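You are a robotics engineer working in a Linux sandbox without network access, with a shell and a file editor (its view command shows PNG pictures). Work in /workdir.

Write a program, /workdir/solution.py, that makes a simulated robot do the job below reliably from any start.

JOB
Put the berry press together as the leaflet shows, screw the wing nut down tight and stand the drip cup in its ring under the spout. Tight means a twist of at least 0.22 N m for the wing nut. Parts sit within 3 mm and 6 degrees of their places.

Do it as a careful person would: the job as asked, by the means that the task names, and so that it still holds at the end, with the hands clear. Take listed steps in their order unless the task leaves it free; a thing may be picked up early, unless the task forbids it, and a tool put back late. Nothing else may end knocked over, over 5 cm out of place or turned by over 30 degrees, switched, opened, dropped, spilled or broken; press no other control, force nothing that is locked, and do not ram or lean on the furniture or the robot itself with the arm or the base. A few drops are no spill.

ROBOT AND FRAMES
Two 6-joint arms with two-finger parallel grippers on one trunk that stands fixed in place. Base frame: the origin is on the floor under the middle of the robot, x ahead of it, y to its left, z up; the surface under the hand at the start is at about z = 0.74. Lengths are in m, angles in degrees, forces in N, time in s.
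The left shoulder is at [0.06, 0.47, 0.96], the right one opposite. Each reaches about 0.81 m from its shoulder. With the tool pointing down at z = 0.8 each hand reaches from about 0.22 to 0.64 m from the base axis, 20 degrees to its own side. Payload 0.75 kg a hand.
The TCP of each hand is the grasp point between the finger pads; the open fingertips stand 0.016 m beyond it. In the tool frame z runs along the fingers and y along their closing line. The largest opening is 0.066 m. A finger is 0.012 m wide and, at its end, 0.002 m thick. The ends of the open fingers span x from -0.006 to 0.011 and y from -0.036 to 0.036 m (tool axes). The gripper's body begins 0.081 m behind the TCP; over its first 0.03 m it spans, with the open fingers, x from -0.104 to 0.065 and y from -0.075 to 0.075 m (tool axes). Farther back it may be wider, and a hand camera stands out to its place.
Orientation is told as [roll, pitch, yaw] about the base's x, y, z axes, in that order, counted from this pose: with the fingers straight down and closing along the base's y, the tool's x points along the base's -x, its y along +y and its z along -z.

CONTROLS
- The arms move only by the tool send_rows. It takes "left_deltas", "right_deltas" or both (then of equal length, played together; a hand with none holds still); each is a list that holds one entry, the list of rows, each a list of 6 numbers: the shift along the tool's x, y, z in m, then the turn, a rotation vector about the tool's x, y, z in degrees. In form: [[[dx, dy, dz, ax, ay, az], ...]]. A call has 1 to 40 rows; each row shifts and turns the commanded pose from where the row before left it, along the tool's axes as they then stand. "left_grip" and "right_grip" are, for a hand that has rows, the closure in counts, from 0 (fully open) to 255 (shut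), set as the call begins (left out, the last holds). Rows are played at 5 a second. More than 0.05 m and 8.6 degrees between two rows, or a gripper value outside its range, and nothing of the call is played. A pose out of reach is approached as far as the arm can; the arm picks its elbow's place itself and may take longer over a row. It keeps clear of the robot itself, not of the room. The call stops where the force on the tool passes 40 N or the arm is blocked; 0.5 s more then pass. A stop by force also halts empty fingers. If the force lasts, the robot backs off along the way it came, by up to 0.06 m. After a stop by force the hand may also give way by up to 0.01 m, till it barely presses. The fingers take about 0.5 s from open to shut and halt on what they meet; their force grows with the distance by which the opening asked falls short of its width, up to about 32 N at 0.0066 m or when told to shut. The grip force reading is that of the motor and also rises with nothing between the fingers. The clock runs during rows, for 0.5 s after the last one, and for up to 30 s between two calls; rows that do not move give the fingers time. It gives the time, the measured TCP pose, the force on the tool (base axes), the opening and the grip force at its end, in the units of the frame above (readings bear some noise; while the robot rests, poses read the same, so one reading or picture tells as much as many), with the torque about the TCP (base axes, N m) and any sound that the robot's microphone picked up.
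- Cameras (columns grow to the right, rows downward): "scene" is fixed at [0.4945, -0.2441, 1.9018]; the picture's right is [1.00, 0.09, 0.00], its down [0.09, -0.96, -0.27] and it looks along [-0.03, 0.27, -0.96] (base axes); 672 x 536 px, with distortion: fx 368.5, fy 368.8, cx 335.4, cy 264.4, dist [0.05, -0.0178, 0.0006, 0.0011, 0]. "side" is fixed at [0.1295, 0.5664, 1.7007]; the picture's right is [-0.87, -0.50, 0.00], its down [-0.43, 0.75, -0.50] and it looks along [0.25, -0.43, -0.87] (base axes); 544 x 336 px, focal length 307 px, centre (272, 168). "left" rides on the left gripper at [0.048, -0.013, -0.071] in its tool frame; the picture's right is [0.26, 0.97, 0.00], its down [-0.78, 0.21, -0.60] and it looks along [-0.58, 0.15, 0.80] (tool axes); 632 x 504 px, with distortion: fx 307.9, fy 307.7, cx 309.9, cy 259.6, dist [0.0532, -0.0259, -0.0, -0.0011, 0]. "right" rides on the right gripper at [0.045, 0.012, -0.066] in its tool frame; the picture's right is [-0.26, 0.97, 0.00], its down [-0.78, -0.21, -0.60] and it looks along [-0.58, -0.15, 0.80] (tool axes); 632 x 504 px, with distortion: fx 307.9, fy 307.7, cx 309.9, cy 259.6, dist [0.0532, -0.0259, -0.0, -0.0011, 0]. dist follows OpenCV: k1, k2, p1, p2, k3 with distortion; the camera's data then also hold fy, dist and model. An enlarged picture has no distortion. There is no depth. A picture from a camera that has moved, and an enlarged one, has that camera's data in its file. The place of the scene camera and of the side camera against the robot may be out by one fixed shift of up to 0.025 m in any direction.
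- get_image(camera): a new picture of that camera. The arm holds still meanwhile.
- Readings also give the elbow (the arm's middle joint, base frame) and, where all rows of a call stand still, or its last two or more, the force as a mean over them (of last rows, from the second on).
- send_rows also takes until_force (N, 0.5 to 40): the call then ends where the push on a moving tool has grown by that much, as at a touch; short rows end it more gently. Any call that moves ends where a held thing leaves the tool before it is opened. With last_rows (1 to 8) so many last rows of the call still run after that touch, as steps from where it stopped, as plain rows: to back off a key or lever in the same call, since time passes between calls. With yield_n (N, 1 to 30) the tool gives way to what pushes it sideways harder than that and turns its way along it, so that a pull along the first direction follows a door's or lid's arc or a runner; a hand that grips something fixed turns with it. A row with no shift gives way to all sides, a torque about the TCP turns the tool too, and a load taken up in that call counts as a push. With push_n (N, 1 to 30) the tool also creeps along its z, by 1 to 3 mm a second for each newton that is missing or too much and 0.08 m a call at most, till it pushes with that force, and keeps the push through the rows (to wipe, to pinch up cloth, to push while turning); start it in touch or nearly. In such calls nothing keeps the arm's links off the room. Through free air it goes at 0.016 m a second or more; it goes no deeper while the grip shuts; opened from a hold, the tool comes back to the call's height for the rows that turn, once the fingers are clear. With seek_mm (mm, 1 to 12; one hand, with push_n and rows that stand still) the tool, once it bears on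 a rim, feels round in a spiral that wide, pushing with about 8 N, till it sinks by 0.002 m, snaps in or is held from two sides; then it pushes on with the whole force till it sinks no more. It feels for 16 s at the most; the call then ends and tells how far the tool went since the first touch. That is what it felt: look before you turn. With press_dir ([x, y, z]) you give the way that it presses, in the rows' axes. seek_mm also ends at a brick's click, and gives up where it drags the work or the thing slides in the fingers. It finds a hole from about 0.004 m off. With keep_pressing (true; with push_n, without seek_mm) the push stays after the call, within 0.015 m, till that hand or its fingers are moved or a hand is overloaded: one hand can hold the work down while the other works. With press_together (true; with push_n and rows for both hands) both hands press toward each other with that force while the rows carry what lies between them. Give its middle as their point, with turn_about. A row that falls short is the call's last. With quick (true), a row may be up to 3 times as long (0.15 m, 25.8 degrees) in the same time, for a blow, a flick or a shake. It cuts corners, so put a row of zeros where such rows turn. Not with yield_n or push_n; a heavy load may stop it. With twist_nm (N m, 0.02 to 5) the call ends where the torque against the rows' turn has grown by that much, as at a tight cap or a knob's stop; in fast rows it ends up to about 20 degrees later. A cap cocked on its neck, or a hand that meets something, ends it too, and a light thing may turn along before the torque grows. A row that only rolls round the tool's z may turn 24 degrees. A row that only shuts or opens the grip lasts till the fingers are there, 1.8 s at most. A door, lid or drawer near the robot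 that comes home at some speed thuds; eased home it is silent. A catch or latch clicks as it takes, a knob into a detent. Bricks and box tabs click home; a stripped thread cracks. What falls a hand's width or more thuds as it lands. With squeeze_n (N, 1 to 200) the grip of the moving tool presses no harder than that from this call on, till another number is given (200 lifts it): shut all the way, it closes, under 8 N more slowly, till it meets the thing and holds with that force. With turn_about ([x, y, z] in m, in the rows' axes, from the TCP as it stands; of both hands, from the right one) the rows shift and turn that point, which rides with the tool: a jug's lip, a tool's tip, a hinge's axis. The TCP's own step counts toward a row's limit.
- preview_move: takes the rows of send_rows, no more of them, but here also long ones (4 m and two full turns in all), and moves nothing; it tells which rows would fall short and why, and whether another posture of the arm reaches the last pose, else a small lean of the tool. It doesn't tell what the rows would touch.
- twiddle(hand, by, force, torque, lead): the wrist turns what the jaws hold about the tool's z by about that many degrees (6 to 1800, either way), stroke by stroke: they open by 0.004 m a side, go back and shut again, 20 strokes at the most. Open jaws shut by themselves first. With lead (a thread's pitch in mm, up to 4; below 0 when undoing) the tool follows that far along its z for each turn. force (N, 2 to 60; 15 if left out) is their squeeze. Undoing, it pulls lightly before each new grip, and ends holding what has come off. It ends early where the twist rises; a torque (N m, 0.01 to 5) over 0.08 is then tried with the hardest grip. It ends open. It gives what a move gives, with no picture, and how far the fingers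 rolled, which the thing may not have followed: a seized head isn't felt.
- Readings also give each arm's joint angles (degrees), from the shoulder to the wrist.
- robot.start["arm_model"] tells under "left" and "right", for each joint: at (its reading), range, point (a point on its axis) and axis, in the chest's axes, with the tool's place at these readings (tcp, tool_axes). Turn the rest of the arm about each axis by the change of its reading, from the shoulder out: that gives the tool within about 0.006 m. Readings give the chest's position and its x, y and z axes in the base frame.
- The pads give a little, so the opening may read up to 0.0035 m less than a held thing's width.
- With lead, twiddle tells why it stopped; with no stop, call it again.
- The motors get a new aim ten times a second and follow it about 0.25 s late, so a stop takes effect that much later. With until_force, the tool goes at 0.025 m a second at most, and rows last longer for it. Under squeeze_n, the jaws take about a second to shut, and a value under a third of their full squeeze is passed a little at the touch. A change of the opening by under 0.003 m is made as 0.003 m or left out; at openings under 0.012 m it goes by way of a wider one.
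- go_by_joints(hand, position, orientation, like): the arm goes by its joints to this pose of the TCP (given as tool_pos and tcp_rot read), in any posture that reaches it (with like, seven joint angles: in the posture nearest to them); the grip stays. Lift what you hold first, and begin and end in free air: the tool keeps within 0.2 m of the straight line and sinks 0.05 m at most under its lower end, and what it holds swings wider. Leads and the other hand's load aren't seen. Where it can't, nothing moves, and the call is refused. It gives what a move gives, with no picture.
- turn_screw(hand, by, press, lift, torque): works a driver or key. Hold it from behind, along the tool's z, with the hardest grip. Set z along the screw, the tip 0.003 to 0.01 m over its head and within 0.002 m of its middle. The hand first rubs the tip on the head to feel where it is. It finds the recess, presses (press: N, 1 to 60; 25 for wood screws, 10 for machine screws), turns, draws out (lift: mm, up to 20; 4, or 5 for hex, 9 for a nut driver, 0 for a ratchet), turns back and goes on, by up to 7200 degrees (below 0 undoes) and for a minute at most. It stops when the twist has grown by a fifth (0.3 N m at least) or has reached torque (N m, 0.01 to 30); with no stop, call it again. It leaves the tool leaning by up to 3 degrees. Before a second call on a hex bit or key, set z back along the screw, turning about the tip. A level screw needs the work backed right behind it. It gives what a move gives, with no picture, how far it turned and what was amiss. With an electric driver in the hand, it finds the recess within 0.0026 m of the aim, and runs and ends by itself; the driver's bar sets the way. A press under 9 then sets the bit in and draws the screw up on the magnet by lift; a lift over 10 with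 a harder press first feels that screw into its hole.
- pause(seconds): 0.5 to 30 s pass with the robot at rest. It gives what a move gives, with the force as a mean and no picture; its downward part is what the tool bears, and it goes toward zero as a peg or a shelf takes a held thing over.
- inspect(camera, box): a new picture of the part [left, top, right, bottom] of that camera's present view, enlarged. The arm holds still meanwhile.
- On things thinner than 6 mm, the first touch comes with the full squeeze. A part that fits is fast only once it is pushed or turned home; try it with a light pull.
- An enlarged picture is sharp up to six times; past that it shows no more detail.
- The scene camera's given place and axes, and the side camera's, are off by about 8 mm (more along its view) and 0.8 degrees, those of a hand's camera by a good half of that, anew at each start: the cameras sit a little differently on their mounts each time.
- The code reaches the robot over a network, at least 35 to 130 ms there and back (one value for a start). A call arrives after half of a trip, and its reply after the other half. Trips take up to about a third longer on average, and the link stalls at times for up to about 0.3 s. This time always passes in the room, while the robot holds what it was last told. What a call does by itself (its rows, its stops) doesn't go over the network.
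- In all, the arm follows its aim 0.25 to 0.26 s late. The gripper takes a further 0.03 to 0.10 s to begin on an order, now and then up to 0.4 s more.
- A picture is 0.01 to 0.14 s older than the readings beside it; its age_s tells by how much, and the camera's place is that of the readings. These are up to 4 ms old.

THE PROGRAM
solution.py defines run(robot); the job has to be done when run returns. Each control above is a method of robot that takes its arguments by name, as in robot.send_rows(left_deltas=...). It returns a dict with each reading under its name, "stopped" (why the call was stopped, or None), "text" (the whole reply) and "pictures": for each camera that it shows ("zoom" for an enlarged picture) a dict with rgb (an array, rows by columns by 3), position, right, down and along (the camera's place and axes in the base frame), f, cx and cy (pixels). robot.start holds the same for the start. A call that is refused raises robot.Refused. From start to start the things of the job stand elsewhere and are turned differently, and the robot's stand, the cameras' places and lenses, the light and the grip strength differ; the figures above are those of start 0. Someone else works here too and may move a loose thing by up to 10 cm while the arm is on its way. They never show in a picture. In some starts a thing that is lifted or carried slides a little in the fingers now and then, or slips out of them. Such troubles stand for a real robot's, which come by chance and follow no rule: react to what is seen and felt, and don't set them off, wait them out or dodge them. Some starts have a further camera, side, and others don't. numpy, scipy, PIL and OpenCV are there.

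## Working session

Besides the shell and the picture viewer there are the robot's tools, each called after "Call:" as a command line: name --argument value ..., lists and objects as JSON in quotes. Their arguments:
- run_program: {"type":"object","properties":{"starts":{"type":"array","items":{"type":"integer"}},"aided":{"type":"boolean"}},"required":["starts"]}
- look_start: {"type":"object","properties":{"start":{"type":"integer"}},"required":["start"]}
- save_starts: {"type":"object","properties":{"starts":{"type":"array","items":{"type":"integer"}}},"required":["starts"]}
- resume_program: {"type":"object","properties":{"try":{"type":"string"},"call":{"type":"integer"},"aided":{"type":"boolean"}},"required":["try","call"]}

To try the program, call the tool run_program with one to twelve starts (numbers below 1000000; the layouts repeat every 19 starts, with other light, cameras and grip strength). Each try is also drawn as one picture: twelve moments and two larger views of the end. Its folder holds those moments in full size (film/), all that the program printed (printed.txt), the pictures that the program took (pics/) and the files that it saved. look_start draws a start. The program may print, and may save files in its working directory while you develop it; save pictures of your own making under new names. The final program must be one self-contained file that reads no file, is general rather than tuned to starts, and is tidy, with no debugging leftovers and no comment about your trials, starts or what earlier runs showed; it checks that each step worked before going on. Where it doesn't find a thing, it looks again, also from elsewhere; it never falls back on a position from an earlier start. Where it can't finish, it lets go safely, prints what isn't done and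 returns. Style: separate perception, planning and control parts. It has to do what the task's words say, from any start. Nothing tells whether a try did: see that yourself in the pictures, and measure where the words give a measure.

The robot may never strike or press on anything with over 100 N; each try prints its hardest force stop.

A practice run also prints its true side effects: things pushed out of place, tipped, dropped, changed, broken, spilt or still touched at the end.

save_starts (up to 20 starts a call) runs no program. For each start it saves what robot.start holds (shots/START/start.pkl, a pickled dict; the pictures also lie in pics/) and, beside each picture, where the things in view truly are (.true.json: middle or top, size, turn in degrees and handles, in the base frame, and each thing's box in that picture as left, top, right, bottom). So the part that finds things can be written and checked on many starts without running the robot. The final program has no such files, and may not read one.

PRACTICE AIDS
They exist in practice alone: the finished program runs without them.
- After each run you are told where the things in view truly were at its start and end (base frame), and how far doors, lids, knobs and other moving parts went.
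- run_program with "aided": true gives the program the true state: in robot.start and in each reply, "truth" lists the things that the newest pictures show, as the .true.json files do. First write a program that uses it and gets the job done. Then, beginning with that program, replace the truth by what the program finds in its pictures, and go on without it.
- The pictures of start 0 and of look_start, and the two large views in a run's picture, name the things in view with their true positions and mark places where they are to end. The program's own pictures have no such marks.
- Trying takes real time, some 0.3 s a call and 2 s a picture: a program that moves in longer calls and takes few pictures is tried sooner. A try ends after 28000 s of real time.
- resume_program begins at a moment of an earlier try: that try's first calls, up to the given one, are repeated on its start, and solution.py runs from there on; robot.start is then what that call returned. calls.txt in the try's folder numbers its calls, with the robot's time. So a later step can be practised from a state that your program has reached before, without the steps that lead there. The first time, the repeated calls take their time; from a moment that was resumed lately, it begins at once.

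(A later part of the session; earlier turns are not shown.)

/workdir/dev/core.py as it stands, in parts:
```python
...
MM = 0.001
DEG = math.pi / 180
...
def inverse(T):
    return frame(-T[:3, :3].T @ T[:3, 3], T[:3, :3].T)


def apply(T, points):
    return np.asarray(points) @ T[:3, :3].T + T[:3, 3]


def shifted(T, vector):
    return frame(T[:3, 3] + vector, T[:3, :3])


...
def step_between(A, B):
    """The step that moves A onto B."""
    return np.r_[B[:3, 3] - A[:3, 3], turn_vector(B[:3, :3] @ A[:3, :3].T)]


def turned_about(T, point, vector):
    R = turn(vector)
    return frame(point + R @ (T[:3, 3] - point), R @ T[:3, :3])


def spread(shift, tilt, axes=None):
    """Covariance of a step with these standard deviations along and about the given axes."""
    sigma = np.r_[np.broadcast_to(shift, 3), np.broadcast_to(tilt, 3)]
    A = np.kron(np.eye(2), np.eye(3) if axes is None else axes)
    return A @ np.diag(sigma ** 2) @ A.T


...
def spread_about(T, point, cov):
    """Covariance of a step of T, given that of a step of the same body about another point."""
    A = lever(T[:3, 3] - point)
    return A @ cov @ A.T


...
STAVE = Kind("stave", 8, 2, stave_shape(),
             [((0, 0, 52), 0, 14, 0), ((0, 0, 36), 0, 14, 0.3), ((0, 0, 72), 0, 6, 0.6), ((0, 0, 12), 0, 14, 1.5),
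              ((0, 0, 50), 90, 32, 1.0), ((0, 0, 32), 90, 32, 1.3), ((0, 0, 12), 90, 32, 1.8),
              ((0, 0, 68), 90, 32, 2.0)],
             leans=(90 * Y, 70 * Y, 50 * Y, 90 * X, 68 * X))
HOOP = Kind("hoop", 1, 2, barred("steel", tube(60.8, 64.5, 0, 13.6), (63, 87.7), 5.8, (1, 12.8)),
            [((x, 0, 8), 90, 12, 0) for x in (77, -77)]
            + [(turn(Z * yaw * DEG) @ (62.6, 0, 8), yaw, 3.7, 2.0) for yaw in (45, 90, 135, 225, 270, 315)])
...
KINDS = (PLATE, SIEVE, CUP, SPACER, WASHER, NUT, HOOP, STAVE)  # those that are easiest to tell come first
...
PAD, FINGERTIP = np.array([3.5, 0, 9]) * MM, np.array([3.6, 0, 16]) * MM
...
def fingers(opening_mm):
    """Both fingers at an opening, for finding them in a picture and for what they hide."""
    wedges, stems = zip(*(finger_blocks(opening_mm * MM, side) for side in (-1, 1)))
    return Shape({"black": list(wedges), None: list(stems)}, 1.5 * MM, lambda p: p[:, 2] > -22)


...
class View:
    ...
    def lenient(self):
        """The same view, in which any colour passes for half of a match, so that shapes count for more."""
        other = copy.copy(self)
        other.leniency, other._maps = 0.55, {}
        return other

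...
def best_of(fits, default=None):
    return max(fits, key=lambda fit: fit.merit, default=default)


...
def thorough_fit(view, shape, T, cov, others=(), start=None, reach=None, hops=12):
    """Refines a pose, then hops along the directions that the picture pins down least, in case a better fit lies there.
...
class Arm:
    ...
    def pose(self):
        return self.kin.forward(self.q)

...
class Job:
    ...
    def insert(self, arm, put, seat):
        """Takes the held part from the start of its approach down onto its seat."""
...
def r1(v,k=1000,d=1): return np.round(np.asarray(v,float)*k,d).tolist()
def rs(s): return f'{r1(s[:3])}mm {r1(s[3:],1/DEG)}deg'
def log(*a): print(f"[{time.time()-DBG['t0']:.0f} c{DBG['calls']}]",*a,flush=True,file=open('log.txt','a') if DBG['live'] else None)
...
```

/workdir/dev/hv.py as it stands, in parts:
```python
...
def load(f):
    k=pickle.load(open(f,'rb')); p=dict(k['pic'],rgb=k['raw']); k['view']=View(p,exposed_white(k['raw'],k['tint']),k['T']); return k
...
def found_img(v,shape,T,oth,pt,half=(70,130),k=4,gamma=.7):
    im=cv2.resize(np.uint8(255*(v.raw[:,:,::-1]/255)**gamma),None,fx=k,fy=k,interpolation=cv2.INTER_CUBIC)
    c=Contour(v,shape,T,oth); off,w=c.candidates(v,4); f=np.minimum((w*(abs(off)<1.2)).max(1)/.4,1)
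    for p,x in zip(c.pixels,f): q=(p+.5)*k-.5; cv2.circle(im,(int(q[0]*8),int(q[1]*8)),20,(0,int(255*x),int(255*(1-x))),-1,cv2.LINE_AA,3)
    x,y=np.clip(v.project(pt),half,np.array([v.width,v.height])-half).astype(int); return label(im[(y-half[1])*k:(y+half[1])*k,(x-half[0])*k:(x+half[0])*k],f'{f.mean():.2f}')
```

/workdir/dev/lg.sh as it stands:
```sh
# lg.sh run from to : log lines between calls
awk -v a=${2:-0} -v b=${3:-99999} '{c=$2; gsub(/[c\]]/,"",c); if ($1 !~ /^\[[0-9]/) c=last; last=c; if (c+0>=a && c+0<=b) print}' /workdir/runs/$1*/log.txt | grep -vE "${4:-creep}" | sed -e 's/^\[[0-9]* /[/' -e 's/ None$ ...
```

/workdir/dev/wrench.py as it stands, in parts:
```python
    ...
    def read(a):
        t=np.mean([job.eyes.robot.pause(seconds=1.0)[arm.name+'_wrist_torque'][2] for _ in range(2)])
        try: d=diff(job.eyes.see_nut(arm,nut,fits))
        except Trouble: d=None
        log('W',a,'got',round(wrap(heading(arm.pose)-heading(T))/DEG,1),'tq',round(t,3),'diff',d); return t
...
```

View /tmp/v.jpg

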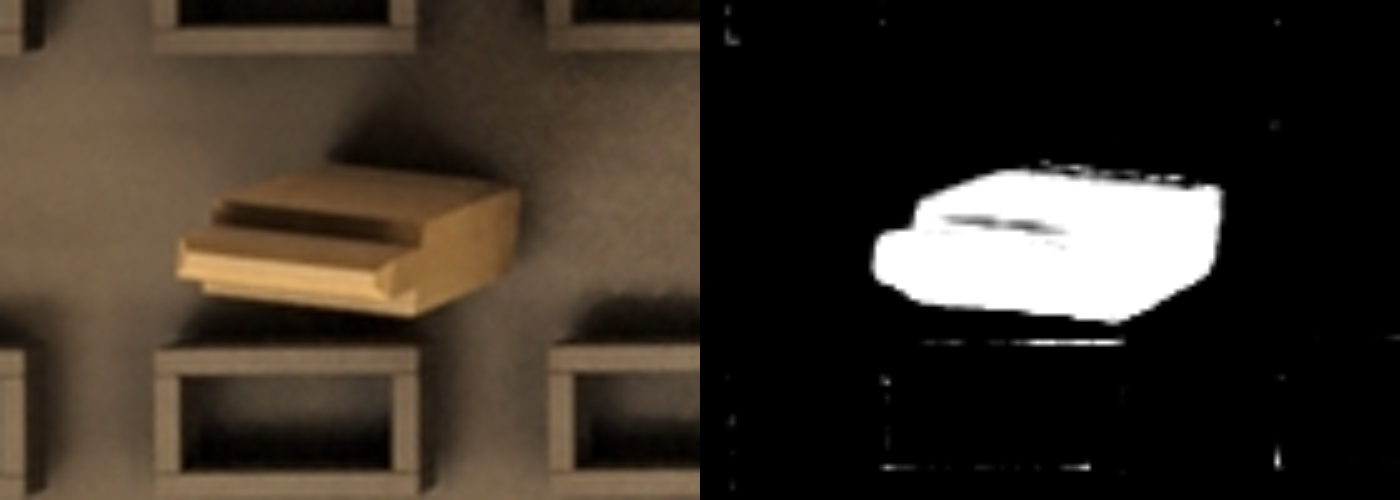

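```bash
cd /workdir && bash dev/lg.sh 069_start88 335 380 'zzzz' | cut -c1-200; grep -n "TROUBLE" runs/069_start88/log.txt | cut -c1-150 | head -40; cat dev/sn.py dev/m.py | head -30
```

```text
[c336] press 0.83 0.33 [-0.1, 0.3, -1.3]mm [-0.0, -0.3, 0.0]deg [0.14, 0.13, 0.21]
[c336] seated 0.66 0.7 0.77 [-0.2, -0.0, 1.3]mm [-0.0, 0.1, 0.3]deg
[c336] ##### stave 8
[c336] ===== at[57,23]:l 3.2 w32z32 t-22 sk-26 o66 up > S8:l 3.8 w32z32 t68 o41 up
[c340] see stave 0.91 0.74 [2.0, -0.4, -0.2]mm [0.6, -0.2, -0.2]deg
[c340] chain at[57,23]:l 3.3 w32z32 t-22 sk-26 o66 up > S8:l 3.8 w32z32 t68 o41 up
[c343] see stave 1.0 0.66 [-0.1, 0.1, -0.4]mm [-0.2, 0.6, -0.0]deg
[c346] at part [-0.8, -1.3, 0.4] [0.19, 0.17, 0.05] [-4.1, 2.7, 2.3]
[c348] closed [30.8, 32.0] [0.13, 0.1, 0.1] [0.5, 0.6, 3.9] 33.1
[c354] held 0.5 0.55 [2.8, 0.0, 5.5]mm [0.1, 8.9, -0.4]deg [0.16, 0.13, 0.19]
[c354] press 0.73 0.19 [0.1, 0.9, -1.9]mm [-0.3, -0.6, -0.3]deg [0.21, 0.15, 0.13]
[c354] slip [0.3, 0.1, 0.4]mm [-0.3, -8.5, -0.2]deg
[c354] anew S8:l 2.6 w32z32 t59 o41
[c357] held 0.59 0.66 [-1.5, 0.2, 2.1]mm [-0.5, 1.8, 0.2]deg [0.15, 0.13, 0.18]
[c357] press 0.68 0.24 [0.1, 0.5, -1.7]mm [-0.3, -0.5, -0.1]deg [0.15, 0.16, 0.13]
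[c357] slip [-0.0, -0.1, 2.5]mm [-0.1, -1.8, 0.5]deg
[c360] held 0.59 0.64 [-0.2, -0.3, 0.2]mm [0.5, -0.1, -0.1]deg [0.14, 0.12, 0.19]
[c360] press 0.71 0.24 [0.3, 0.7, -1.7]mm [-0.3, -0.5, -0.1]deg [0.14, 0.15, 0.12]
[c363] try 0 [-0.4, 2.2, 16.8]mm [0.4, 0.1, -0.0]deg
[c364]    lower [11.3, 0.3] -1.8
[c365]    lower [7.3, 2.3] -0.5
[c366]    lower [3.3, 2.9] 0.7
[c366] in 0 [-0.3, 2.2, 6.2]mm [0.4, -0.0, 0.1]deg
[c367]    lower [0.1, 2.4] -1.1
[c368]    lower [-3.0, 5.1] 3.3
[c368] down [-0.3, 2.4, 2.1]mm [0.6, 0.2, 0.1]deg
[c369] release [-0.1, 0.3, 0.7]mm [0.6, 0.2, -0.2]deg [-2.5, 0.2, 31.4]
[c372] press 0.8 0.35 [0.1, 1.2, -1.7]mm [-0.1, -0.7, -0.2]deg [0.11, 0.12, 0.13]
[c372] seated 0.38 0.49 0.7 [1.5, -1.0, 0.5]mm [-3.2, -3.2, 1.4]deg
[c375] press 0.75 0.47 [0.1, 0.7, -1.5]mm [0.2, -0.2, -0.0]deg [0.16, 0.16, 0.33]
[c375] seated 0.17 0.23 0.7 [-0.4, -0.6, -0.2]mm [1.1, -0.7, -0.0]deg
[c379] press 0.77 0.46 [-0.0, -1.0, -1.9]mm [-0.1, -0.4, 0.1]deg [0.27, 0.22, 0.26]
[c379] seated 0.26 0.38 0.68 [-0.5, 0.8, -0.1]mm [-2.3, -1.6, -0.1]deg
[c379] DOUBT stave 8
317:[650 c469] TROUBLE press plate the press plate does not go all the way down
339:[680 c492] TROUBLE press plate the press plate does not go all the way down
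383:[781 c567] TROUBLE press plate the press plate does not go all the way down
389:[795 c572] TROUBLE press plate the press plate and its place cannot be made out
405:[835 c592] TROUBLE press plate nothing bears the press plate there
411:[854 c599] TROUBLE press plate the press plate and its place cannot be made out
427:[890 c619] TROUBLE press plate nothing bears the press plate there
433:[911 c626] TROUBLE press plate the press plate and its place cannot be made out
449:[949 c646] TROUBLE press plate nothing bears the press plate there
455:[969 c653] TROUBLE press plate the press plate and its place cannot be made out
471:[1002 c673] TROUBLE press plate nothing bears the press plate there
477:[1019 c680] TROUBLE press plate the press plate and its place cannot be made out
493:[1049 c700] TROUBLE press plate nothing bears the press plate there
499:[1065 c707] TROUBLE press plate the press plate and its place cannot be made out
515:[1096 c727] TROUBLE press plate nothing bears the press plate there
521:[1112 c734] TROUBLE press plate the press plate and its place cannot be made out
537:[1143 c754] TROUBLE press plate nothing bears the press plate there
543:[1158 c761] TROUBLE press plate the press plate and its place cannot be made out
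559:[1188 c781] TROUBLE press plate nothing bears the press plate there
565:[1205 c788] TROUBLE press plate the press plate and its place cannot be made out
# sn.py run from to [cols] [scale]: montage of the snaps between two calls (numbers read from log order)
import sys,glob,os,subprocess
d=glob.glob(f'/workdir/runs/{sys.argv[1]}*')[0]; a,b=int(sys.argv[2]),int(sys.argv[3])
ks=sorted((os.path.getmtime(f),int(os.path.basename(f)[1:5])) for f in glob.glob(d+'/k0*.pkl'))
t0=min(t for t,c in ks if c>=a)-0.2; t1=min([t for t,c in ks if c>b]+[1e18])-0.2
ids=[int(os.path.basename(f)[1:4]) for f in sorted(glob.glob(d+'/s*.jpg')) if t0<=os.path.getmtime(f)<t1]
print(ids); subprocess.run(['python3','/workdir/dev/m.py',sys.argv[1],str(ids)]+sys.argv[4:])
# montage of snaps: m.py run first last [cols] [scale]
import sys,glob,cv2,numpy as np
d=glob.glob(f'/workdir/runs/{sys.argv[1]}*')[0]
ids=eval(sys.argv[2]); cols=int(sys.argv[3]) if len(sys.argv)>3 else 3; k=float(sys.argv[4]) if len(sys.argv)>4 else 1
ims=[cv2.imread(f'{d}/s{i:03d}.jpg') for i in ids]; ims=[i for i in ims if i is not None]
W,H=int(632*k),int(504*k)
def fit(i):
    s=min(W/i.shape[1],H/i.shape[0]); i=cv2.resize(i,None,fx=s,fy=s,interpolation=cv2.INTER_AREA if s<1 else cv2.INTER_CUBIC)[:H,:W]; o=np.zeros((H,W,3),np.uint8); o[:i.shape[0],:i.shape[1]]=i; return o
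ims=[fit(i) for i in ims]; ims+=[ims[0]*0]*(-len(ims)%cols)
cv2.imwrite('/tmp/v.jpg',np.vstack([np.hstack(ims[i:i+cols]) for i in range(0,len(ims),cols)]),[1,90])
```

```bash
cd /workdir && python3 dev/sn.py 069_start88 340 380 3 1
```

```text
[49, 50, 51, 52, 53, 54, 55, 56, 57]
```

View /tmp/v.jpg

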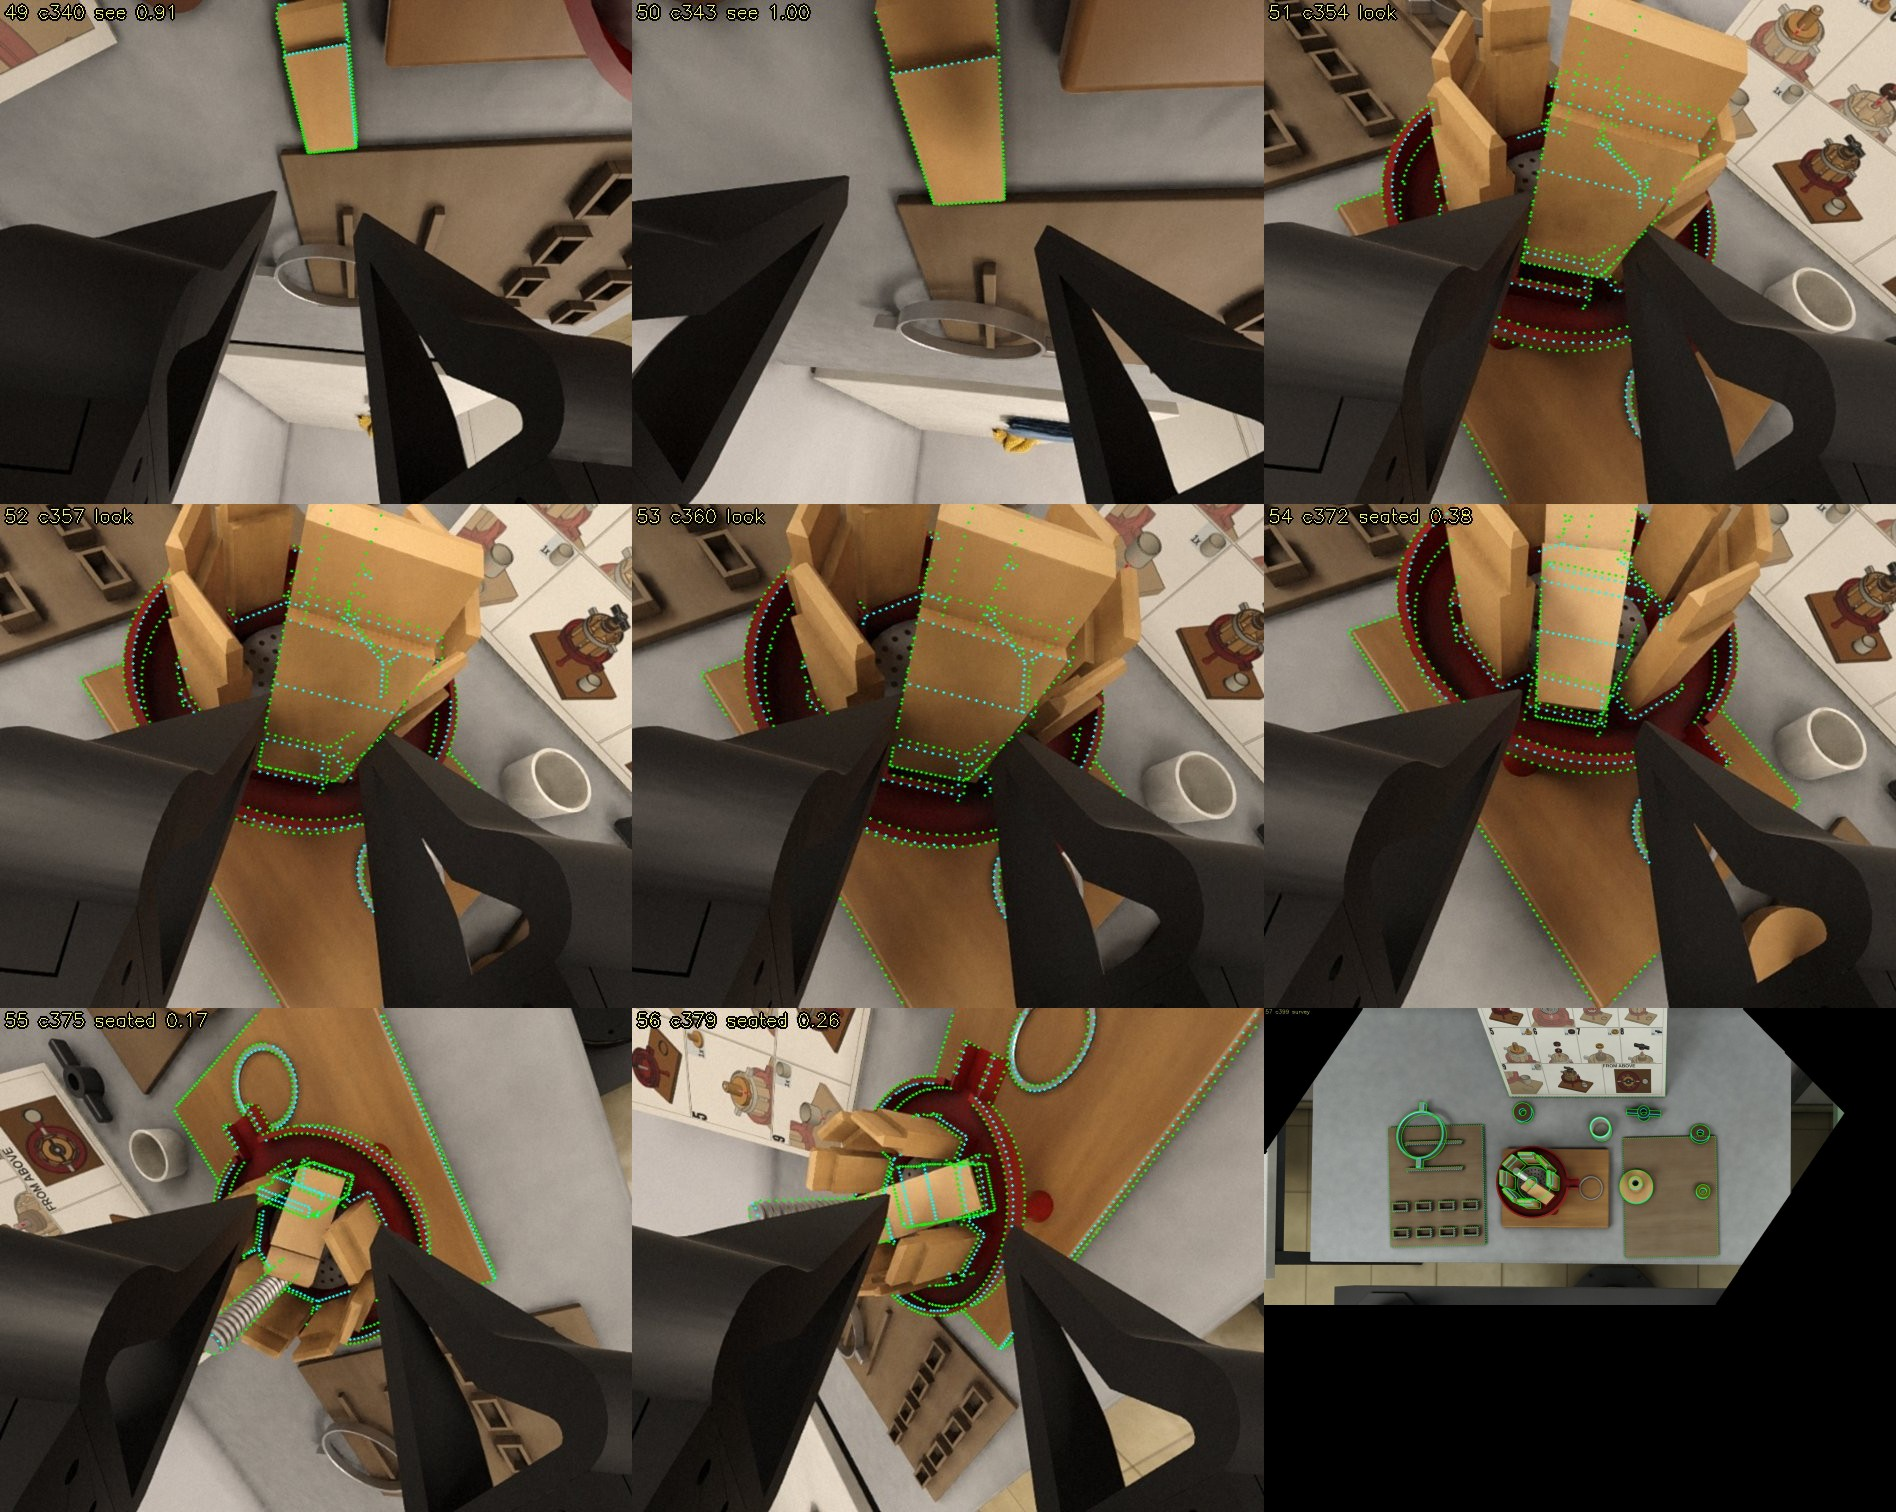

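```bash
cd /workdir && export OMP_NUM_THREADS=1 && grep -l DOUBT runs/0[3-6]*/log.txt | tr '\n' ' '; grep -h DOUBT runs/0[3-6]*/log.txt | tr '\n' ' '; echo; cat dev/hv.py | head -30; cat dev/viz.py | head -20; sed -n 44,75p src/20_models.py; grep -n "STAVE = " -A14 src/20_models.py
```

```text
runs/069_start88/log.txt [514 c379] DOUBT stave 8 
import sys,glob; sys.path.insert(0,'dev')
from core import *; from viz import *
def load(f):
    k=pickle.load(open(f,'rb')); p=dict(k['pic'],rgb=k['raw']); k['view']=View(p,exposed_white(k['raw'],k['tint']),k['T']); return k
def crop(v,items,others,pt,half=(100,130),k=3,gamma=.7):
    im=cv2.resize(np.uint8(255*(v.raw[:,:,::-1]/255)**gamma),None,fx=k,fy=k,interpolation=cv2.INTER_CUBIC); im=draw(v,items,others,k=k,im=im)
    x,y=np.clip(v.project(pt),half,np.array([v.width,v.height])-half).astype(int); return im[(y-half[1])*k:(y+half[1])*k,(x-half[0])*k:(x+half[0])*k]
def found_img(v,shape,T,oth,pt,half=(70,130),k=4,gamma=.7):
    im=cv2.resize(np.uint8(255*(v.raw[:,:,::-1]/255)**gamma),None,fx=k,fy=k,interpolation=cv2.INTER_CUBIC)
    c=Contour(v,shape,T,oth); off,w=c.candidates(v,4); f=np.minimum((w*(abs(off)<1.2)).max(1)/.4,1)
    for p,x in zip(c.pixels,f): q=(p+.5)*k-.5; cv2.circle(im,(int(q[0]*8),int(q[1]*8)),20,(0,int(255*x),int(255*(1-x))),-1,cv2.LINE_AA,3)
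    x,y=np.clip(v.project(pt),half,np.array([v.width,v.height])-half).astype(int); return label(im[(y-half[1])*k:(y+half[1])*k,(x-half[0])*k:(x+half[0])*k],f'{f.mean():.2f}')
import cv2, numpy as np, pickle
import core as C
from grid import grid
def draw(view,items,others=(),k=2,crop=None,im=None):
    if im is None: im=cv2.resize(view.raw[:,:,::-1],None,fx=k,fy=k,interpolation=cv2.INTER_CUBIC)
    allp=[]
    for shape,T,col in items:
        c=C.Contour(view,shape,T,others,2000)
        for p,cr in zip(c.pixels,c.crease):
            q=(p+0.5)*k-0.5
            cv2.circle(im,(int(q[0]*8),int(q[1]*8)),8,col if not cr else (255,255,0),-1,cv2.LINE_AA,3)
        allp.append(c.pixels)
    if crop:
        p=np.vstack(allp)
        if len(p):
            m=(p.min(0)+p.max(0))/2*k; h=crop//2
            x=int(np.clip(m[0],h,max(h,im.shape[1]-h))); y=int(np.clip(m[1],h,max(h,im.shape[0]-h))); im=im[y-h:y+h,x-h:x+h]
    return im
def label(im,s,y=16):
    im=np.ascontiguousarray(im); cv2.putText(im,s,(4,y),0,.5,(0,0,0),3); cv2.putText(im,s,(4,y),0,.5,(0,255,0),1); return im
def stave_shape():
    def block(*levels):
        return Block(np.array([(x * a, y * b, z) for a, b, z in levels for x in (-1, 1) for y in (-1, 1)]) * MM)
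    return Shape({"wood": [block((6, 15, 0), (7, 16, 1.1), (7, 16, 60)),
                           block((3.05, 16, 59), (3.05, 16, 75), (1.05, 14, 78))]}, 2 * MM)


def barred(colour, ring, xs, half_width, zs):
    """A ring with two opposite bars along x."""
    bars = [box(np.multiply(xs, side), (-half_width, half_width), zs) for side in (-1, 1)]
    return Shape({colour: [ring] + bars}, 2.5 * MM)


def circle(radius, z, count=12):
    angles = np.linspace(0, 2 * math.pi, count, endpoint=False)
    return np.c_[radius * np.cos(angles), radius * np.sin(angles), np.full(count, z)]


class Kind:
    """A sort of part. Its frame lies in the middle of its foot, with z up as it is built in.

    pinches lists where the finger pads may take it: (point in mm, closing direction in
    degrees or None for any, width in mm, extra cost). bore is the radius in mm of the hole at its
    top, by which it can be dragged. fold is its symmetry about z, 0 if round. leans are the ways
    in which it may lie.
    """

    def __init__(self, name, count, fold, shape, pinches, bore=0.0, leans=()):
        self.name, self.count, self.fold, self.shape, self.pinches = name, count, fold, shape, pinches
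        self.turns = np.array([upright((0, 0, 0), yaw * DEG) for yaw in range(0, 360, 180 if fold else 15)])
        self.postures = [[turn(Z * yaw * DEG) for yaw in (range(0, 180, 12) if fold else [0])]]
        self.postures += [[turn(Z * yaw * DEG) @ turn(lean * DEG) for yaw in range(0, 360, 12)] for lean in leans]
85:STAVE = Kind("stave", 8, 2, stave_shape(),
86-             [((0, 0, 52), 0, 14, 0), ((0, 0, 36), 0, 14, 0.3), ((0, 0, 72), 0, 6, 0.6), ((0, 0, 12), 0, 14, 1.5),
87-              ((0, 0, 50), 90, 32, 1.0), ((0, 0, 32), 90, 32, 1.3), ((0, 0, 12), 90, 32, 1.8),
88-              ((0, 0, 68), 90, 32, 2.0)],
89-             leans=(90 * Y, 70 * Y, 50 * Y, 90 * X, 68 * X))
90-HOOP = Kind("hoop", 1, 2, barred("steel", tube(60.8, 64.5, 0, 13.6), (63, 87.7), 5.8, (1, 12.8)),
91-            [((x, 0, 8), 90, 12, 0) for x in (77, -77)]
92-            + [(turn(Z * yaw * DEG) @ (62.6, 0, 8), yaw, 3.7, 2.0) for yaw in (45, 90, 135, 225, 270, 315)])
93-FIRM_PINCHES = [((x, 0, 13.5), 0, 26.9, 0) for x in (74.2, -74.2)]  # along a lug, from inside the hoop to its end
94-LUGS = Shape({"steel": HOOP.shape.solids[1:]}, 2.5 * MM, lambda p: np.abs(p[:, 0]) > 66)
95-PLATE = Kind("press plate", 1, 0, Shape({"wood": [tube(0, 44, 0, 14), tube(8.5, 17, 13, 60)]}, 2.5 * MM),
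96-             [((0, 0, 50), None, 34, 0)], 8.5)
97-SPACER = Kind("spacer block", 2, 0, Shape({"brown": [tube(9, 25, 0, 11)]}, 2 * MM), [((0, 0, 8.5), None, 50, 0)], 9)
98-WASHER = Kind("thrust washer", 1, 0, Shape({"brass": [tube(8.8, 18, 0, 8)]}, 2 * MM), [((0, 0, 7), None, 36, 0)], 8.8)
99-NUT = Kind("wing nut", 1, 2, barred("black", tube(8.4, 16, 0, 24), (14, 45), 5.1, (7.7, 22.5)),
```

```bash
cd /workdir && export OMP_NUM_THREADS=1 && cat > /tmp/a88.py <<'E'
import sys; sys.path.insert(0,'dev')
from hv import *
ims=[]
for n in (354,360):
    k=load(f'runs/069_start88/k{n:04d}_look.pkl'); v=k['view']; pose=k['pose']; T=k['P']; pad=apply(pose,PAD)
    others=[(fingers(round(k['opening']/MM)),pose)]
    def fitted(guess,shift,swing,hops):
        own = spread((shift, 0.7 * MM, shift), (1.5 * DEG, swing, 1.5 * DEG), pose[:3, :3])
        return thorough_fit(v,STAVE.shape,guess,spread_about(guess,pad,own),others,hops=hops)
    fs=[]
    for a in range(-48,49,8):
        f=fitted(turned_about(T,pad,pose[:3,1]*a*DEG),4*MM,4*DEG,1); fs.append(f)
        print(n,a,round(f.merit,2),round(f.quality,2),round(f.seen,2),rs(step_between(inverse(pose)@T,inverse(pose)@f.T)), r1(apply(inverse(f.T),pad)))
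    b=fitted(best_of(fs).T,3*MM,3*DEG,12); print('best',round(b.merit,2),round(b.quality,2),rs(step_between(inverse(pose)@T,inverse(pose)@b.T)),r1(apply(inverse(b.T),pad)))
    ims.append(found_img(v,STAVE.shape,T,others,apply(T,[0,0,.04]),(150,160),2)); ims.append(found_img(v,STAVE.shape,b.T,others,apply(T,[0,0,.04]),(150,160),2))
cv2.imwrite('/tmp/v.jpg',np.hstack(ims[:2]))
E
python3 /tmp/a88.py
```

```text
354 -48 0.48 0.47 0.88 [-2.2, 0.2, -24.1]mm [-0.6, -40.5, -0.3]deg [0.1, 0.2, 28.6]
354 -40 0.51 0.52 0.87 [-2.6, 0.2, -20.5]mm [-1.4, -37.8, -0.1]deg [2.5, 0.2, 28.6]
354 -32 0.58 0.55 0.89 [-3.1, 0.4, -19.1]mm [-1.5, -30.1, -0.1]deg [-0.0, -0.0, 29.2]
354 -24 0.58 0.57 0.8 [-1.3, -0.1, -0.6]mm [-0.5, -17.6, 0.1]deg [12.1, 0.4, 31.0]
354 -16 0.53 0.5 0.82 [1.1, -0.1, -3.1]mm [-0.4, -14.6, 0.1]deg [8.7, 0.3, 28.6]
354 -8 0.58 0.56 0.89 [4.5, 0.1, -6.3]mm [-0.4, -5.7, 0.1]deg [2.7, 0.1, 25.1]
354 0 0.64 0.58 0.87 [-2.0, 0.0, 2.7]mm [-0.3, 1.4, 0.2]deg [3.7, 0.2, 35.6]
354 8 0.61 0.56 0.88 [0.9, -0.0, -0.6]mm [0.2, 6.9, 0.0]deg [-0.5, 0.1, 31.5]
354 16 0.51 0.44 0.87 [0.3, 0.0, 0.7]mm [0.1, 12.8, 0.2]deg [-3.3, 0.0, 32.6]
354 24 0.42 0.32 0.85 [9.1, -0.5, 8.2]mm [0.8, 21.4, 0.1]deg [3.5, 0.2, 32.3]
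354 32 0.44 0.37 0.91 [8.6, -0.2, 6.6]mm [0.6, 30.3, 0.3]deg [-2.7, -0.0, 31.3]
354 40 0.49 0.45 0.77 [21.4, -0.7, 8.2]mm [0.9, 40.1, 0.6]deg [4.6, 0.2, 27.7]
354 48 0.45 0.38 0.77 [22.8, -0.8, 15.8]mm [1.0, 45.0, 0.6]deg [5.4, 0.3, 35.1]
best 0.64 0.58 [-2.1, 0.1, 2.7]mm [-0.4, 1.4, 0.1]deg [3.7, 0.1, 35.7]
360 -48 0.39 0.38 0.97 [-3.9, 0.2, -25.9]mm [0.4, -45.8, -0.7]deg [3.2, 0.3, 31.7]
360 -40 0.38 0.39 0.89 [-9.4, 0.3, -27.4]mm [-0.1, -41.8, -0.6]deg [0.3, 0.2, 37.5]
360 -32 0.47 0.46 0.8 [-1.4, 0.1, -15.0]mm [-0.3, -28.4, -0.3]deg [4.6, 0.2, 29.5]
360 -24 0.58 0.56 0.79 [0.3, -0.0, -2.8]mm [-0.4, -19.3, -0.1]deg [12.2, 0.4, 31.0]
360 -16 0.45 0.43 0.83 [0.2, -0.0, -1.4]mm [-0.2, -10.7, -0.1]deg [8.6, 0.3, 33.2]
360 -8 0.56 0.53 0.86 [2.4, -0.0, -3.3]mm [0.0, -2.5, -0.1]deg [3.3, 0.2, 31.2]
360 0 0.63 0.58 0.85 [-0.1, -0.0, 0.1]mm [0.1, -0.0, -0.0]deg [3.5, 0.2, 35.2]
360 8 0.62 0.54 0.87 [-0.6, -0.0, 1.1]mm [0.1, 3.1, -0.0]deg [2.0, 0.2, 36.4]
360 16 0.58 0.5 0.87 [-0.3, -0.1, 1.3]mm [-0.1, 11.4, 0.4]deg [-2.9, 0.1, 36.2]
360 24 0.49 0.39 0.98 [12.9, -0.4, 9.1]mm [0.6, 23.3, 0.2]deg [5.1, 0.3, 33.9]
360 32 0.54 0.48 0.97 [13.6, -0.6, 7.7]mm [0.7, 33.3, 0.6]deg [-0.9, 0.3, 32.7]
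360 40 0.51 0.44 0.76 [21.0, -0.8, 13.4]mm [0.7, 41.0, 0.8]deg [3.5, 0.4, 35.7]
360 48 0.5 0.47 0.78 [25.2, -0.9, 18.5]mm [0.8, 46.5, 0.8]deg [5.0, 0.3, 40.1]
best 0.64 0.59 [0.0, -0.0, -0.0]mm [0.0, 0.0, -0.0]deg [3.4, 0.2, 35.1]
```

View /tmp/v.jpg

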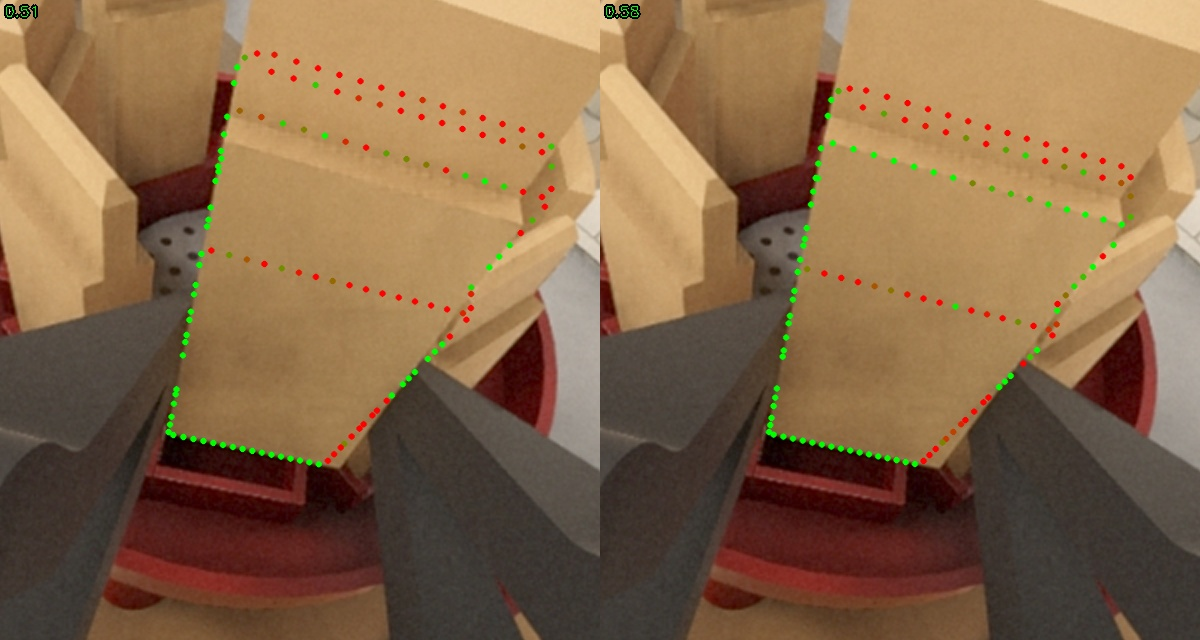

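```bash
cd /workdir && export OMP_NUM_THREADS=1 && cat > /tmp/a88.py <<'E'
import sys,time; sys.path.insert(0,'dev')
from hv import *
ims=[]
for n in (354,360):
    k=load(f'runs/069_start88/k{n:04d}_look.pkl'); v=k['view']; pose=k['pose']; T=k['P']; pad=apply(pose,PAD)
    others=[(fingers(round(k['opening']/MM)),pose)]
    def fitted(guess,shift,swing,hops):
        own = spread((shift, 0.7 * MM, shift), (1.5 * DEG, swing, 1.5 * DEG), pose[:3, :3])
        return thorough_fit(v,STAVE.shape,guess,spread_about(guess,pad,own),others,hops=hops)
    fs=[]; t=time.time()
    for a in range(-32,33,8):
      for s in (-16,-8,0,8,16):
        f=fitted(turned_about(shifted(T,s*MM*T[:3,2]),pad,pose[:3,1]*a*DEG),4*MM,4*DEG,1); fs.append(f); f.tag=(a,s)
    print(time.time()-t)
    for f in sorted(fs,key=lambda f:-f.merit)[:6]:
        print(n,f.tag,round(f.merit,2),round(f.quality,2),round(f.seen,2),rs(step_between(inverse(pose)@T,inverse(pose)@f.T)), r1(apply(inverse(f.T),pad)))
    b=fitted(best_of(fs).T,3*MM,3*DEG,12); print('best',round(b.merit,2),round(b.quality,2),rs(step_between(inverse(pose)@T,inverse(pose)@b.T)),r1(apply(inverse(b.T),pad)))
    ims.append(found_img(v,STAVE.shape,b.T,others,apply(T,[0,0,.05]),(170,170),2))
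cv2.imwrite('/tmp/v.jpg',np.hstack(ims[:2]))
E
python3 /tmp/a88.py
```

```text
1.3487274646759033
354 (-8, 8) 0.98 0.99 0.85 [6.3, 0.0, -8.9]mm [-0.4, -8.9, 0.2]deg [2.4, 0.1, 22.3]
354 (-16, 8) 0.97 0.99 0.85 [6.3, 0.0, -8.9]mm [-0.4, -8.9, 0.2]deg [2.4, 0.1, 22.3]
354 (-8, 16) 0.66 0.67 0.73 [8.6, -0.9, -12.0]mm [0.6, -10.7, 0.6]deg [1.0, 0.7, 19.0]
354 (-16, 16) 0.65 0.67 0.73 [8.6, -0.9, -12.0]mm [0.6, -10.7, 0.6]deg [1.0, 0.7, 19.0]
354 (0, 0) 0.64 0.58 0.87 [-2.0, 0.0, 2.7]mm [-0.3, 1.4, 0.2]deg [3.7, 0.2, 35.6]
354 (0, -8) 0.61 0.56 0.87 [-3.9, 0.1, 5.2]mm [-0.1, 3.7, 0.1]deg [3.3, 0.1, 38.7]
best 0.98 0.99 [6.3, 0.0, -8.9]mm [-0.5, -8.9, 0.2]deg [2.4, 0.1, 22.3]
1.6563596725463867
360 (-8, 16) 0.98 0.99 0.85 [8.0, 0.2, -11.2]mm [-0.5, -10.4, 0.0]deg [2.3, 0.1, 22.3]
360 (-16, 8) 0.96 0.98 0.85 [8.0, 0.2, -11.2]mm [-0.5, -10.4, 0.0]deg [2.3, 0.1, 22.3]
360 (-24, 16) 0.94 0.98 0.85 [8.0, 0.2, -11.2]mm [-0.5, -10.4, 0.0]deg [2.3, 0.1, 22.3]
360 (-16, 16) 0.7 0.71 0.73 [10.2, -0.7, -14.1]mm [0.8, -12.1, 0.2]deg [1.0, 0.6, 19.1]
360 (0, 16) 0.66 0.62 0.83 [9.0, -0.1, -12.2]mm [0.2, -8.4, -0.1]deg [1.1, 0.2, 20.9]
360 (0, 0) 0.63 0.58 0.85 [-0.1, -0.0, 0.1]mm [0.1, -0.0, -0.0]deg [3.5, 0.2, 35.2]
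best 0.98 0.99 [8.0, 0.2, -11.2]mm [-0.5, -10.4, 0.0]deg [2.3, 0.1, 22.3]
```

View /tmp/v.jpg

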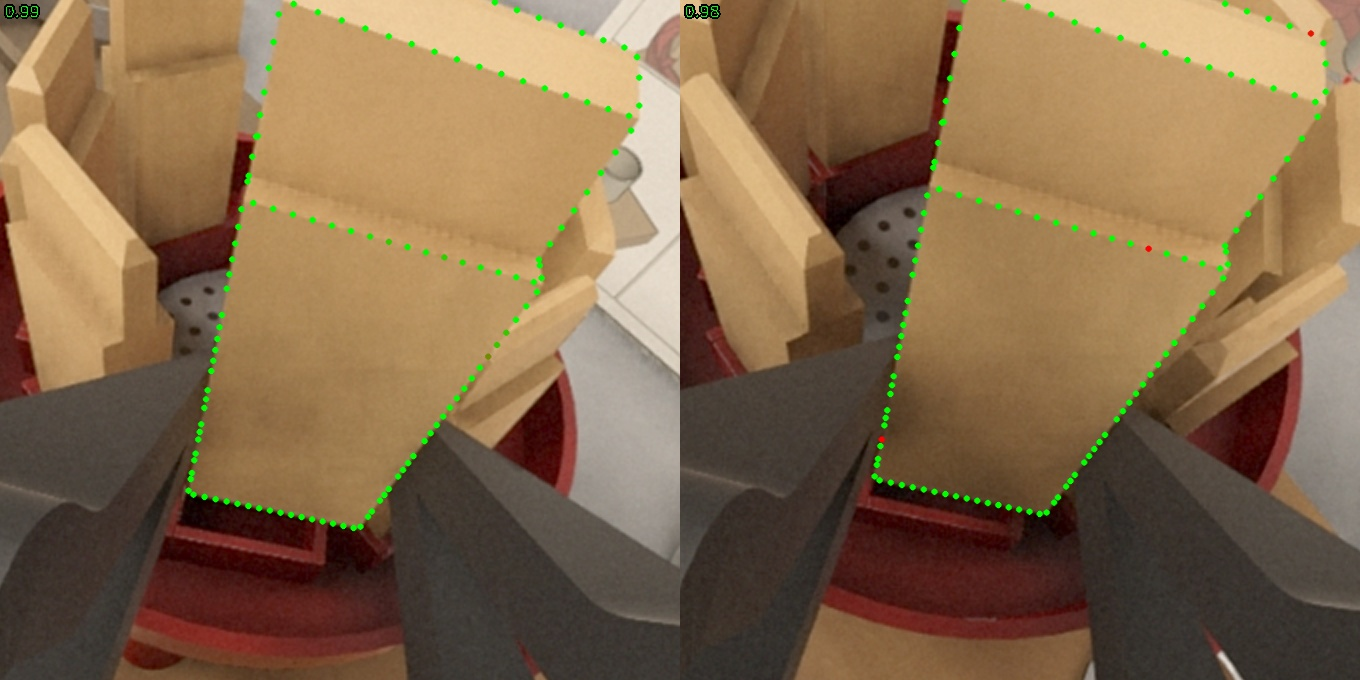

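```bash
cd /workdir && export OMP_NUM_THREADS=1 && cat > /tmp/reg.py <<'E'
import sys,time,re; sys.path.insert(0,'dev')
from hv import *
NAME={k.name:k for k in KINDS}
n=0
for d in sorted(glob.glob(sys.argv[1])):
    q={int(m[1]):float(m[2]) for m in re.finditer(r'c(\d+)\] held ([\d.]+)',open(d+'/log.txt').read())}
    for f in sorted(glob.glob(d+'/k*_look.pkl')):
        c=int(f.split('/k')[-1][:4])
        if q.get(c,1)>=0.72: continue
        k=load(f); v=k['view']; pose=k['pose']; T=k['P']; pad=apply(pose,PAD); kind=NAME[k['kind']]
        if kind is HOOP: v=v.lenient()
        others=[(fingers(round(k['opening']/MM)),pose)]
        def fitted(guess,shift,swing,hops):
            own = spread((shift, 0.7 * MM, shift), (1.5 * DEG, swing, 1.5 * DEG), pose[:3, :3])
            return thorough_fit(v,kind.shape,guess,spread_about(guess,pad,own),others,hops=hops)
        near=fitted(T,1.5*MM,2*DEG,4)
        moves=[(a,0) for a in range(-96,97,8)]+list(itertools.product((-16,-8,0,8,16),(-16,-8,8,16)))
        far=best_of([fitted(turned_about(shifted(T,s*MM*T[:3,2]),pad,pose[:3,1]*a*DEG),4*MM,4*DEG,1) for a,s in moves])
        b=fitted(far.T,3*MM,3*DEG,6); n+=1
        st=step_between(inverse(pose)@T,inverse(pose)@b.T)
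        if b.merit>near.merit+.04 and (np.linalg.norm(st[:3])>1.5*MM or np.linalg.norm(st[3:])>2*DEG): print(d[5:],c,kind.name,q[c],round(near.merit,2),round(b.merit,2),round(b.quality,2),rs(st),flush=True)
print(n)
E
(timeout 550 python3 /tmp/reg.py 'runs/0[45]*' > /tmp/r1.txt 2>&1 &) ; timeout 550 python3 /tmp/reg.py 'runs/06*' > /tmp/r2.txt 2>&1; sleep 5; cat /tmp/r1.txt /tmp/r2.txt | cut -c1-150 | head -70
```

```text
Traceback (most recent call last):
  File "/tmp/reg.py", line 6, in <module>
    q={int(m[1]):float(m[2]) for m in re.finditer(r'c(\d+)\] held ([\d.]+)',open(d+'/log.txt').read())}
                                                                            ~~~~^^^^^^^^^^^^^^
FileNotFoundError: [Errno 2] No such file or directory: 'runs/063_start0/log.txt'
```

```bash
cd /workdir && grep -n "TROUBLE" runs/069_start77/log.txt | cut -c1-120 | head -20; L=$(grep -n "TROUBLE stave 3" runs/069_start77/log.txt | head -1 | cut -d: -f1); sed -n "$((L-16)),$((L+26))p" runs/069_start77/log.txt | cut -c1-190
```

```text
67:[180 c106] TROUBLE stave 3 the stave and its place cannot be made out
73:[187 c111] TROUBLE stave 3 the stave and its place cannot be made out
97:[265 c159] TROUBLE stave 3 the stave and its place cannot be made out
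103:[270 c164] TROUBLE stave 3 the stave and its place cannot be made out
130:[338 c216] TROUBLE stave 3 the stave and its place cannot be made out
136:[344 c221] TROUBLE stave 3 the stave and its place cannot be made out
160:[413 c269] TROUBLE stave 3 the stave and its place cannot be made out
169:[423 c278] TROUBLE stave 3 the stave and its place cannot be made out
197:[498 c330] TROUBLE stave 3 the stave and its place cannot be made out
203:[505 c335] TROUBLE stave 3 the stave and its place cannot be made out
227:[581 c383] TROUBLE stave 3 the stave and its place cannot be made out
233:[587 c388] TROUBLE stave 3 the stave and its place cannot be made out
257:[656 c436] TROUBLE stave 3 the stave and its place cannot be made out
266:[667 c445] TROUBLE stave 3 the stave and its place cannot be made out
289:[737 c492] TROUBLE stave 3 the stave and its place cannot be made out
300:[749 c502] TROUBLE stave 3 the stave and its place cannot be made out
722:[1469 c1104] TROUBLE screwing down the wing nut is not to be seen on the spindle
[153 c82] press 0.88 0.41 [-0.3, -0.4, -0.6]mm [0.0, -0.2, 0.0]deg [0.13, 0.12, 0.06]
[153 c82] seated 0.93 0.95 0.46 [-0.5, -0.6, 0.9]mm [0.2, -0.3, 0.0]deg
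[153 c82] ##### stave 3
[153 c82] ===== at[30,32]:l 0.3 w14z52 t30 o36 > S3:l 0.5 w14z52 t30 o29
[160 c88] see stave 0.99 0.96 [2.2, -2.7, 2.5]mm [0.4, -0.4, 0.0]deg
[160 c88] chain at[30,32]:l 0.3 w14z52 t30 o36 > S3:l 0.5 w14z52 t30 o29
[162 c91] see stave 0.83 0.99 [0.1, -0.3, 1.9]mm [0.1, 0.2, -0.0]deg
[164 c94] at part [0.8, 0.8, 1.1] [0.16, 0.16, -0.07] [1.3, -0.9, 3.9]
[166 c96] closed [12.7, 14.0] [0.05, -0.06, -0.01] [2.0, -2.4, 3.6] 32.4
[174 c101] held 0.77 0.78 [0.5, -1.0, -0.3]mm [0.8, 0.1, 0.4]deg [0.17, 0.45, 0.19]
[174 c101] press 0.5 0.41 [2.0, -6.3, 2.5]mm [-0.5, -0.7, 0.4]deg [0.2, 0.2, 0.17]
[174 c101] slip [0.2, 2.9, -2.0]mm [-0.0, -0.9, -0.1]deg
[177 c104] held 0.76 0.79 [-0.0, 0.1, -0.2]mm [-0.1, -0.1, -0.1]deg [0.17, 0.44, 0.19]
[177 c104] press 0.47 0.42 [1.8, -5.9, 2.6]mm [-0.3, -0.3, 0.6]deg [0.21, 0.2, 0.17]
[179 c105] held 0.76 0.8 [0.0, -0.0, 0.0]mm [-0.0, 0.0, 0.1]deg [0.17, 0.43, 0.19]
[179 c105] press 0.47 0.43 [1.8, -6.0, 2.8]mm [-0.4, -0.4, 0.5]deg [0.21, 0.2, 0.17]
[180 c106] TROUBLE stave 3 the stave and its place cannot be made out
[182 c107] held 0.73 0.78 [0.0, -0.0, 0.0]mm [0.0, 0.0, 0.0]deg [0.17, 0.46, 0.19]
[185 c110] held 0.73 0.74 [-0.4, -0.2, 0.2]mm [0.1, -0.3, 0.1]deg [0.18, 0.47, 0.25]
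[185 c110] press 0.5 0.42 [1.8, -6.3, 2.4]mm [-0.6, -0.4, 0.6]deg [0.21, 0.21, 0.18]
[187 c111] held 0.75 0.76 [0.1, 0.0, -0.0]mm [-0.0, 0.1, -0.0]deg [0.18, 0.46, 0.21]
[187 c111] press 0.47 0.42 [2.0, -6.5, 2.5]mm [-0.8, -0.3, 0.6]deg [0.22, 0.21, 0.18]
[187 c111] TROUBLE stave 3 the stave and its place cannot be made out
[189 c112] held 0.74 0.76 [0.0, 0.0, 0.0]mm [0.0, 0.0, -0.0]deg [0.18, 0.46, 0.21]
[198 c116] held 0.77 0.81 [-0.2, 0.6, 0.1]mm [-0.4, 0.0, -0.4]deg [0.47, 0.21, 0.19]
[198 c116] slip [-0.2, 0.1, 0.2]mm [-0.0, 0.5, -0.1]deg
[201 c119] held 0.8 0.8 [0.1, -0.1, 0.1]mm [0.0, 0.1, 0.2]deg [0.45, 0.2, 0.17]
[203 c120]    lower [10.2, 0.1] 0.0
[203 c121]    lower [6.4, -0.1] 0.0
[204 c122]    lower [2.6, 1.3] 5.0
[205 c123]    lower [-1.2, 4.9] 18.2
[205 c123] down [1.8, 0.6, 3.7]mm [-0.0, -0.4, 0.3]deg
[207 c124] release [1.3, 0.3, 4.4]mm [-0.1, -0.3, 0.3]deg [0.2, 6.6, 44.4]
[220 c142] follow 0.81 [0.1, 0.5, 0.0]mm [-0.0, 0.0, 0.1]deg
[241 c142] recall 16 []
[241 c142] survey [] 16
[241 c142] ===== at[27,55]:l 0.3 w14z52 t30 o36 > S3:l 0.5 w14z52 t30 o29
[250 c145] see stave 0.95 1.0 [4.2, -12.2, 1.3]mm [0.1, 0.1, -0.1]deg
[250 c145] chain at[28,54]:l 0.3 w14z52 t30 o36 > S3:l 0.5 w14z52 t30 o29
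[252 c148] see stave 0.77 0.99 [-0.3, 0.6, 1.8]mm [0.0, 0.2, -0.1]deg
[254 c151] at part [0.6, 0.0, -0.3] [-0.09, 0.22, -0.05] [2.3, 0.7, 2.6]
[255 c153] closed [12.7, 14.0] [0.08, -0.07, -0.01] [-0.4, 0.3, 5.9] 33.1
[263 c158] held 0.71 0.79 [0.2, -0.6, -1.3]mm [0.3, 0.1, 0.3]deg [0.16, 0.43, 0.21]
```

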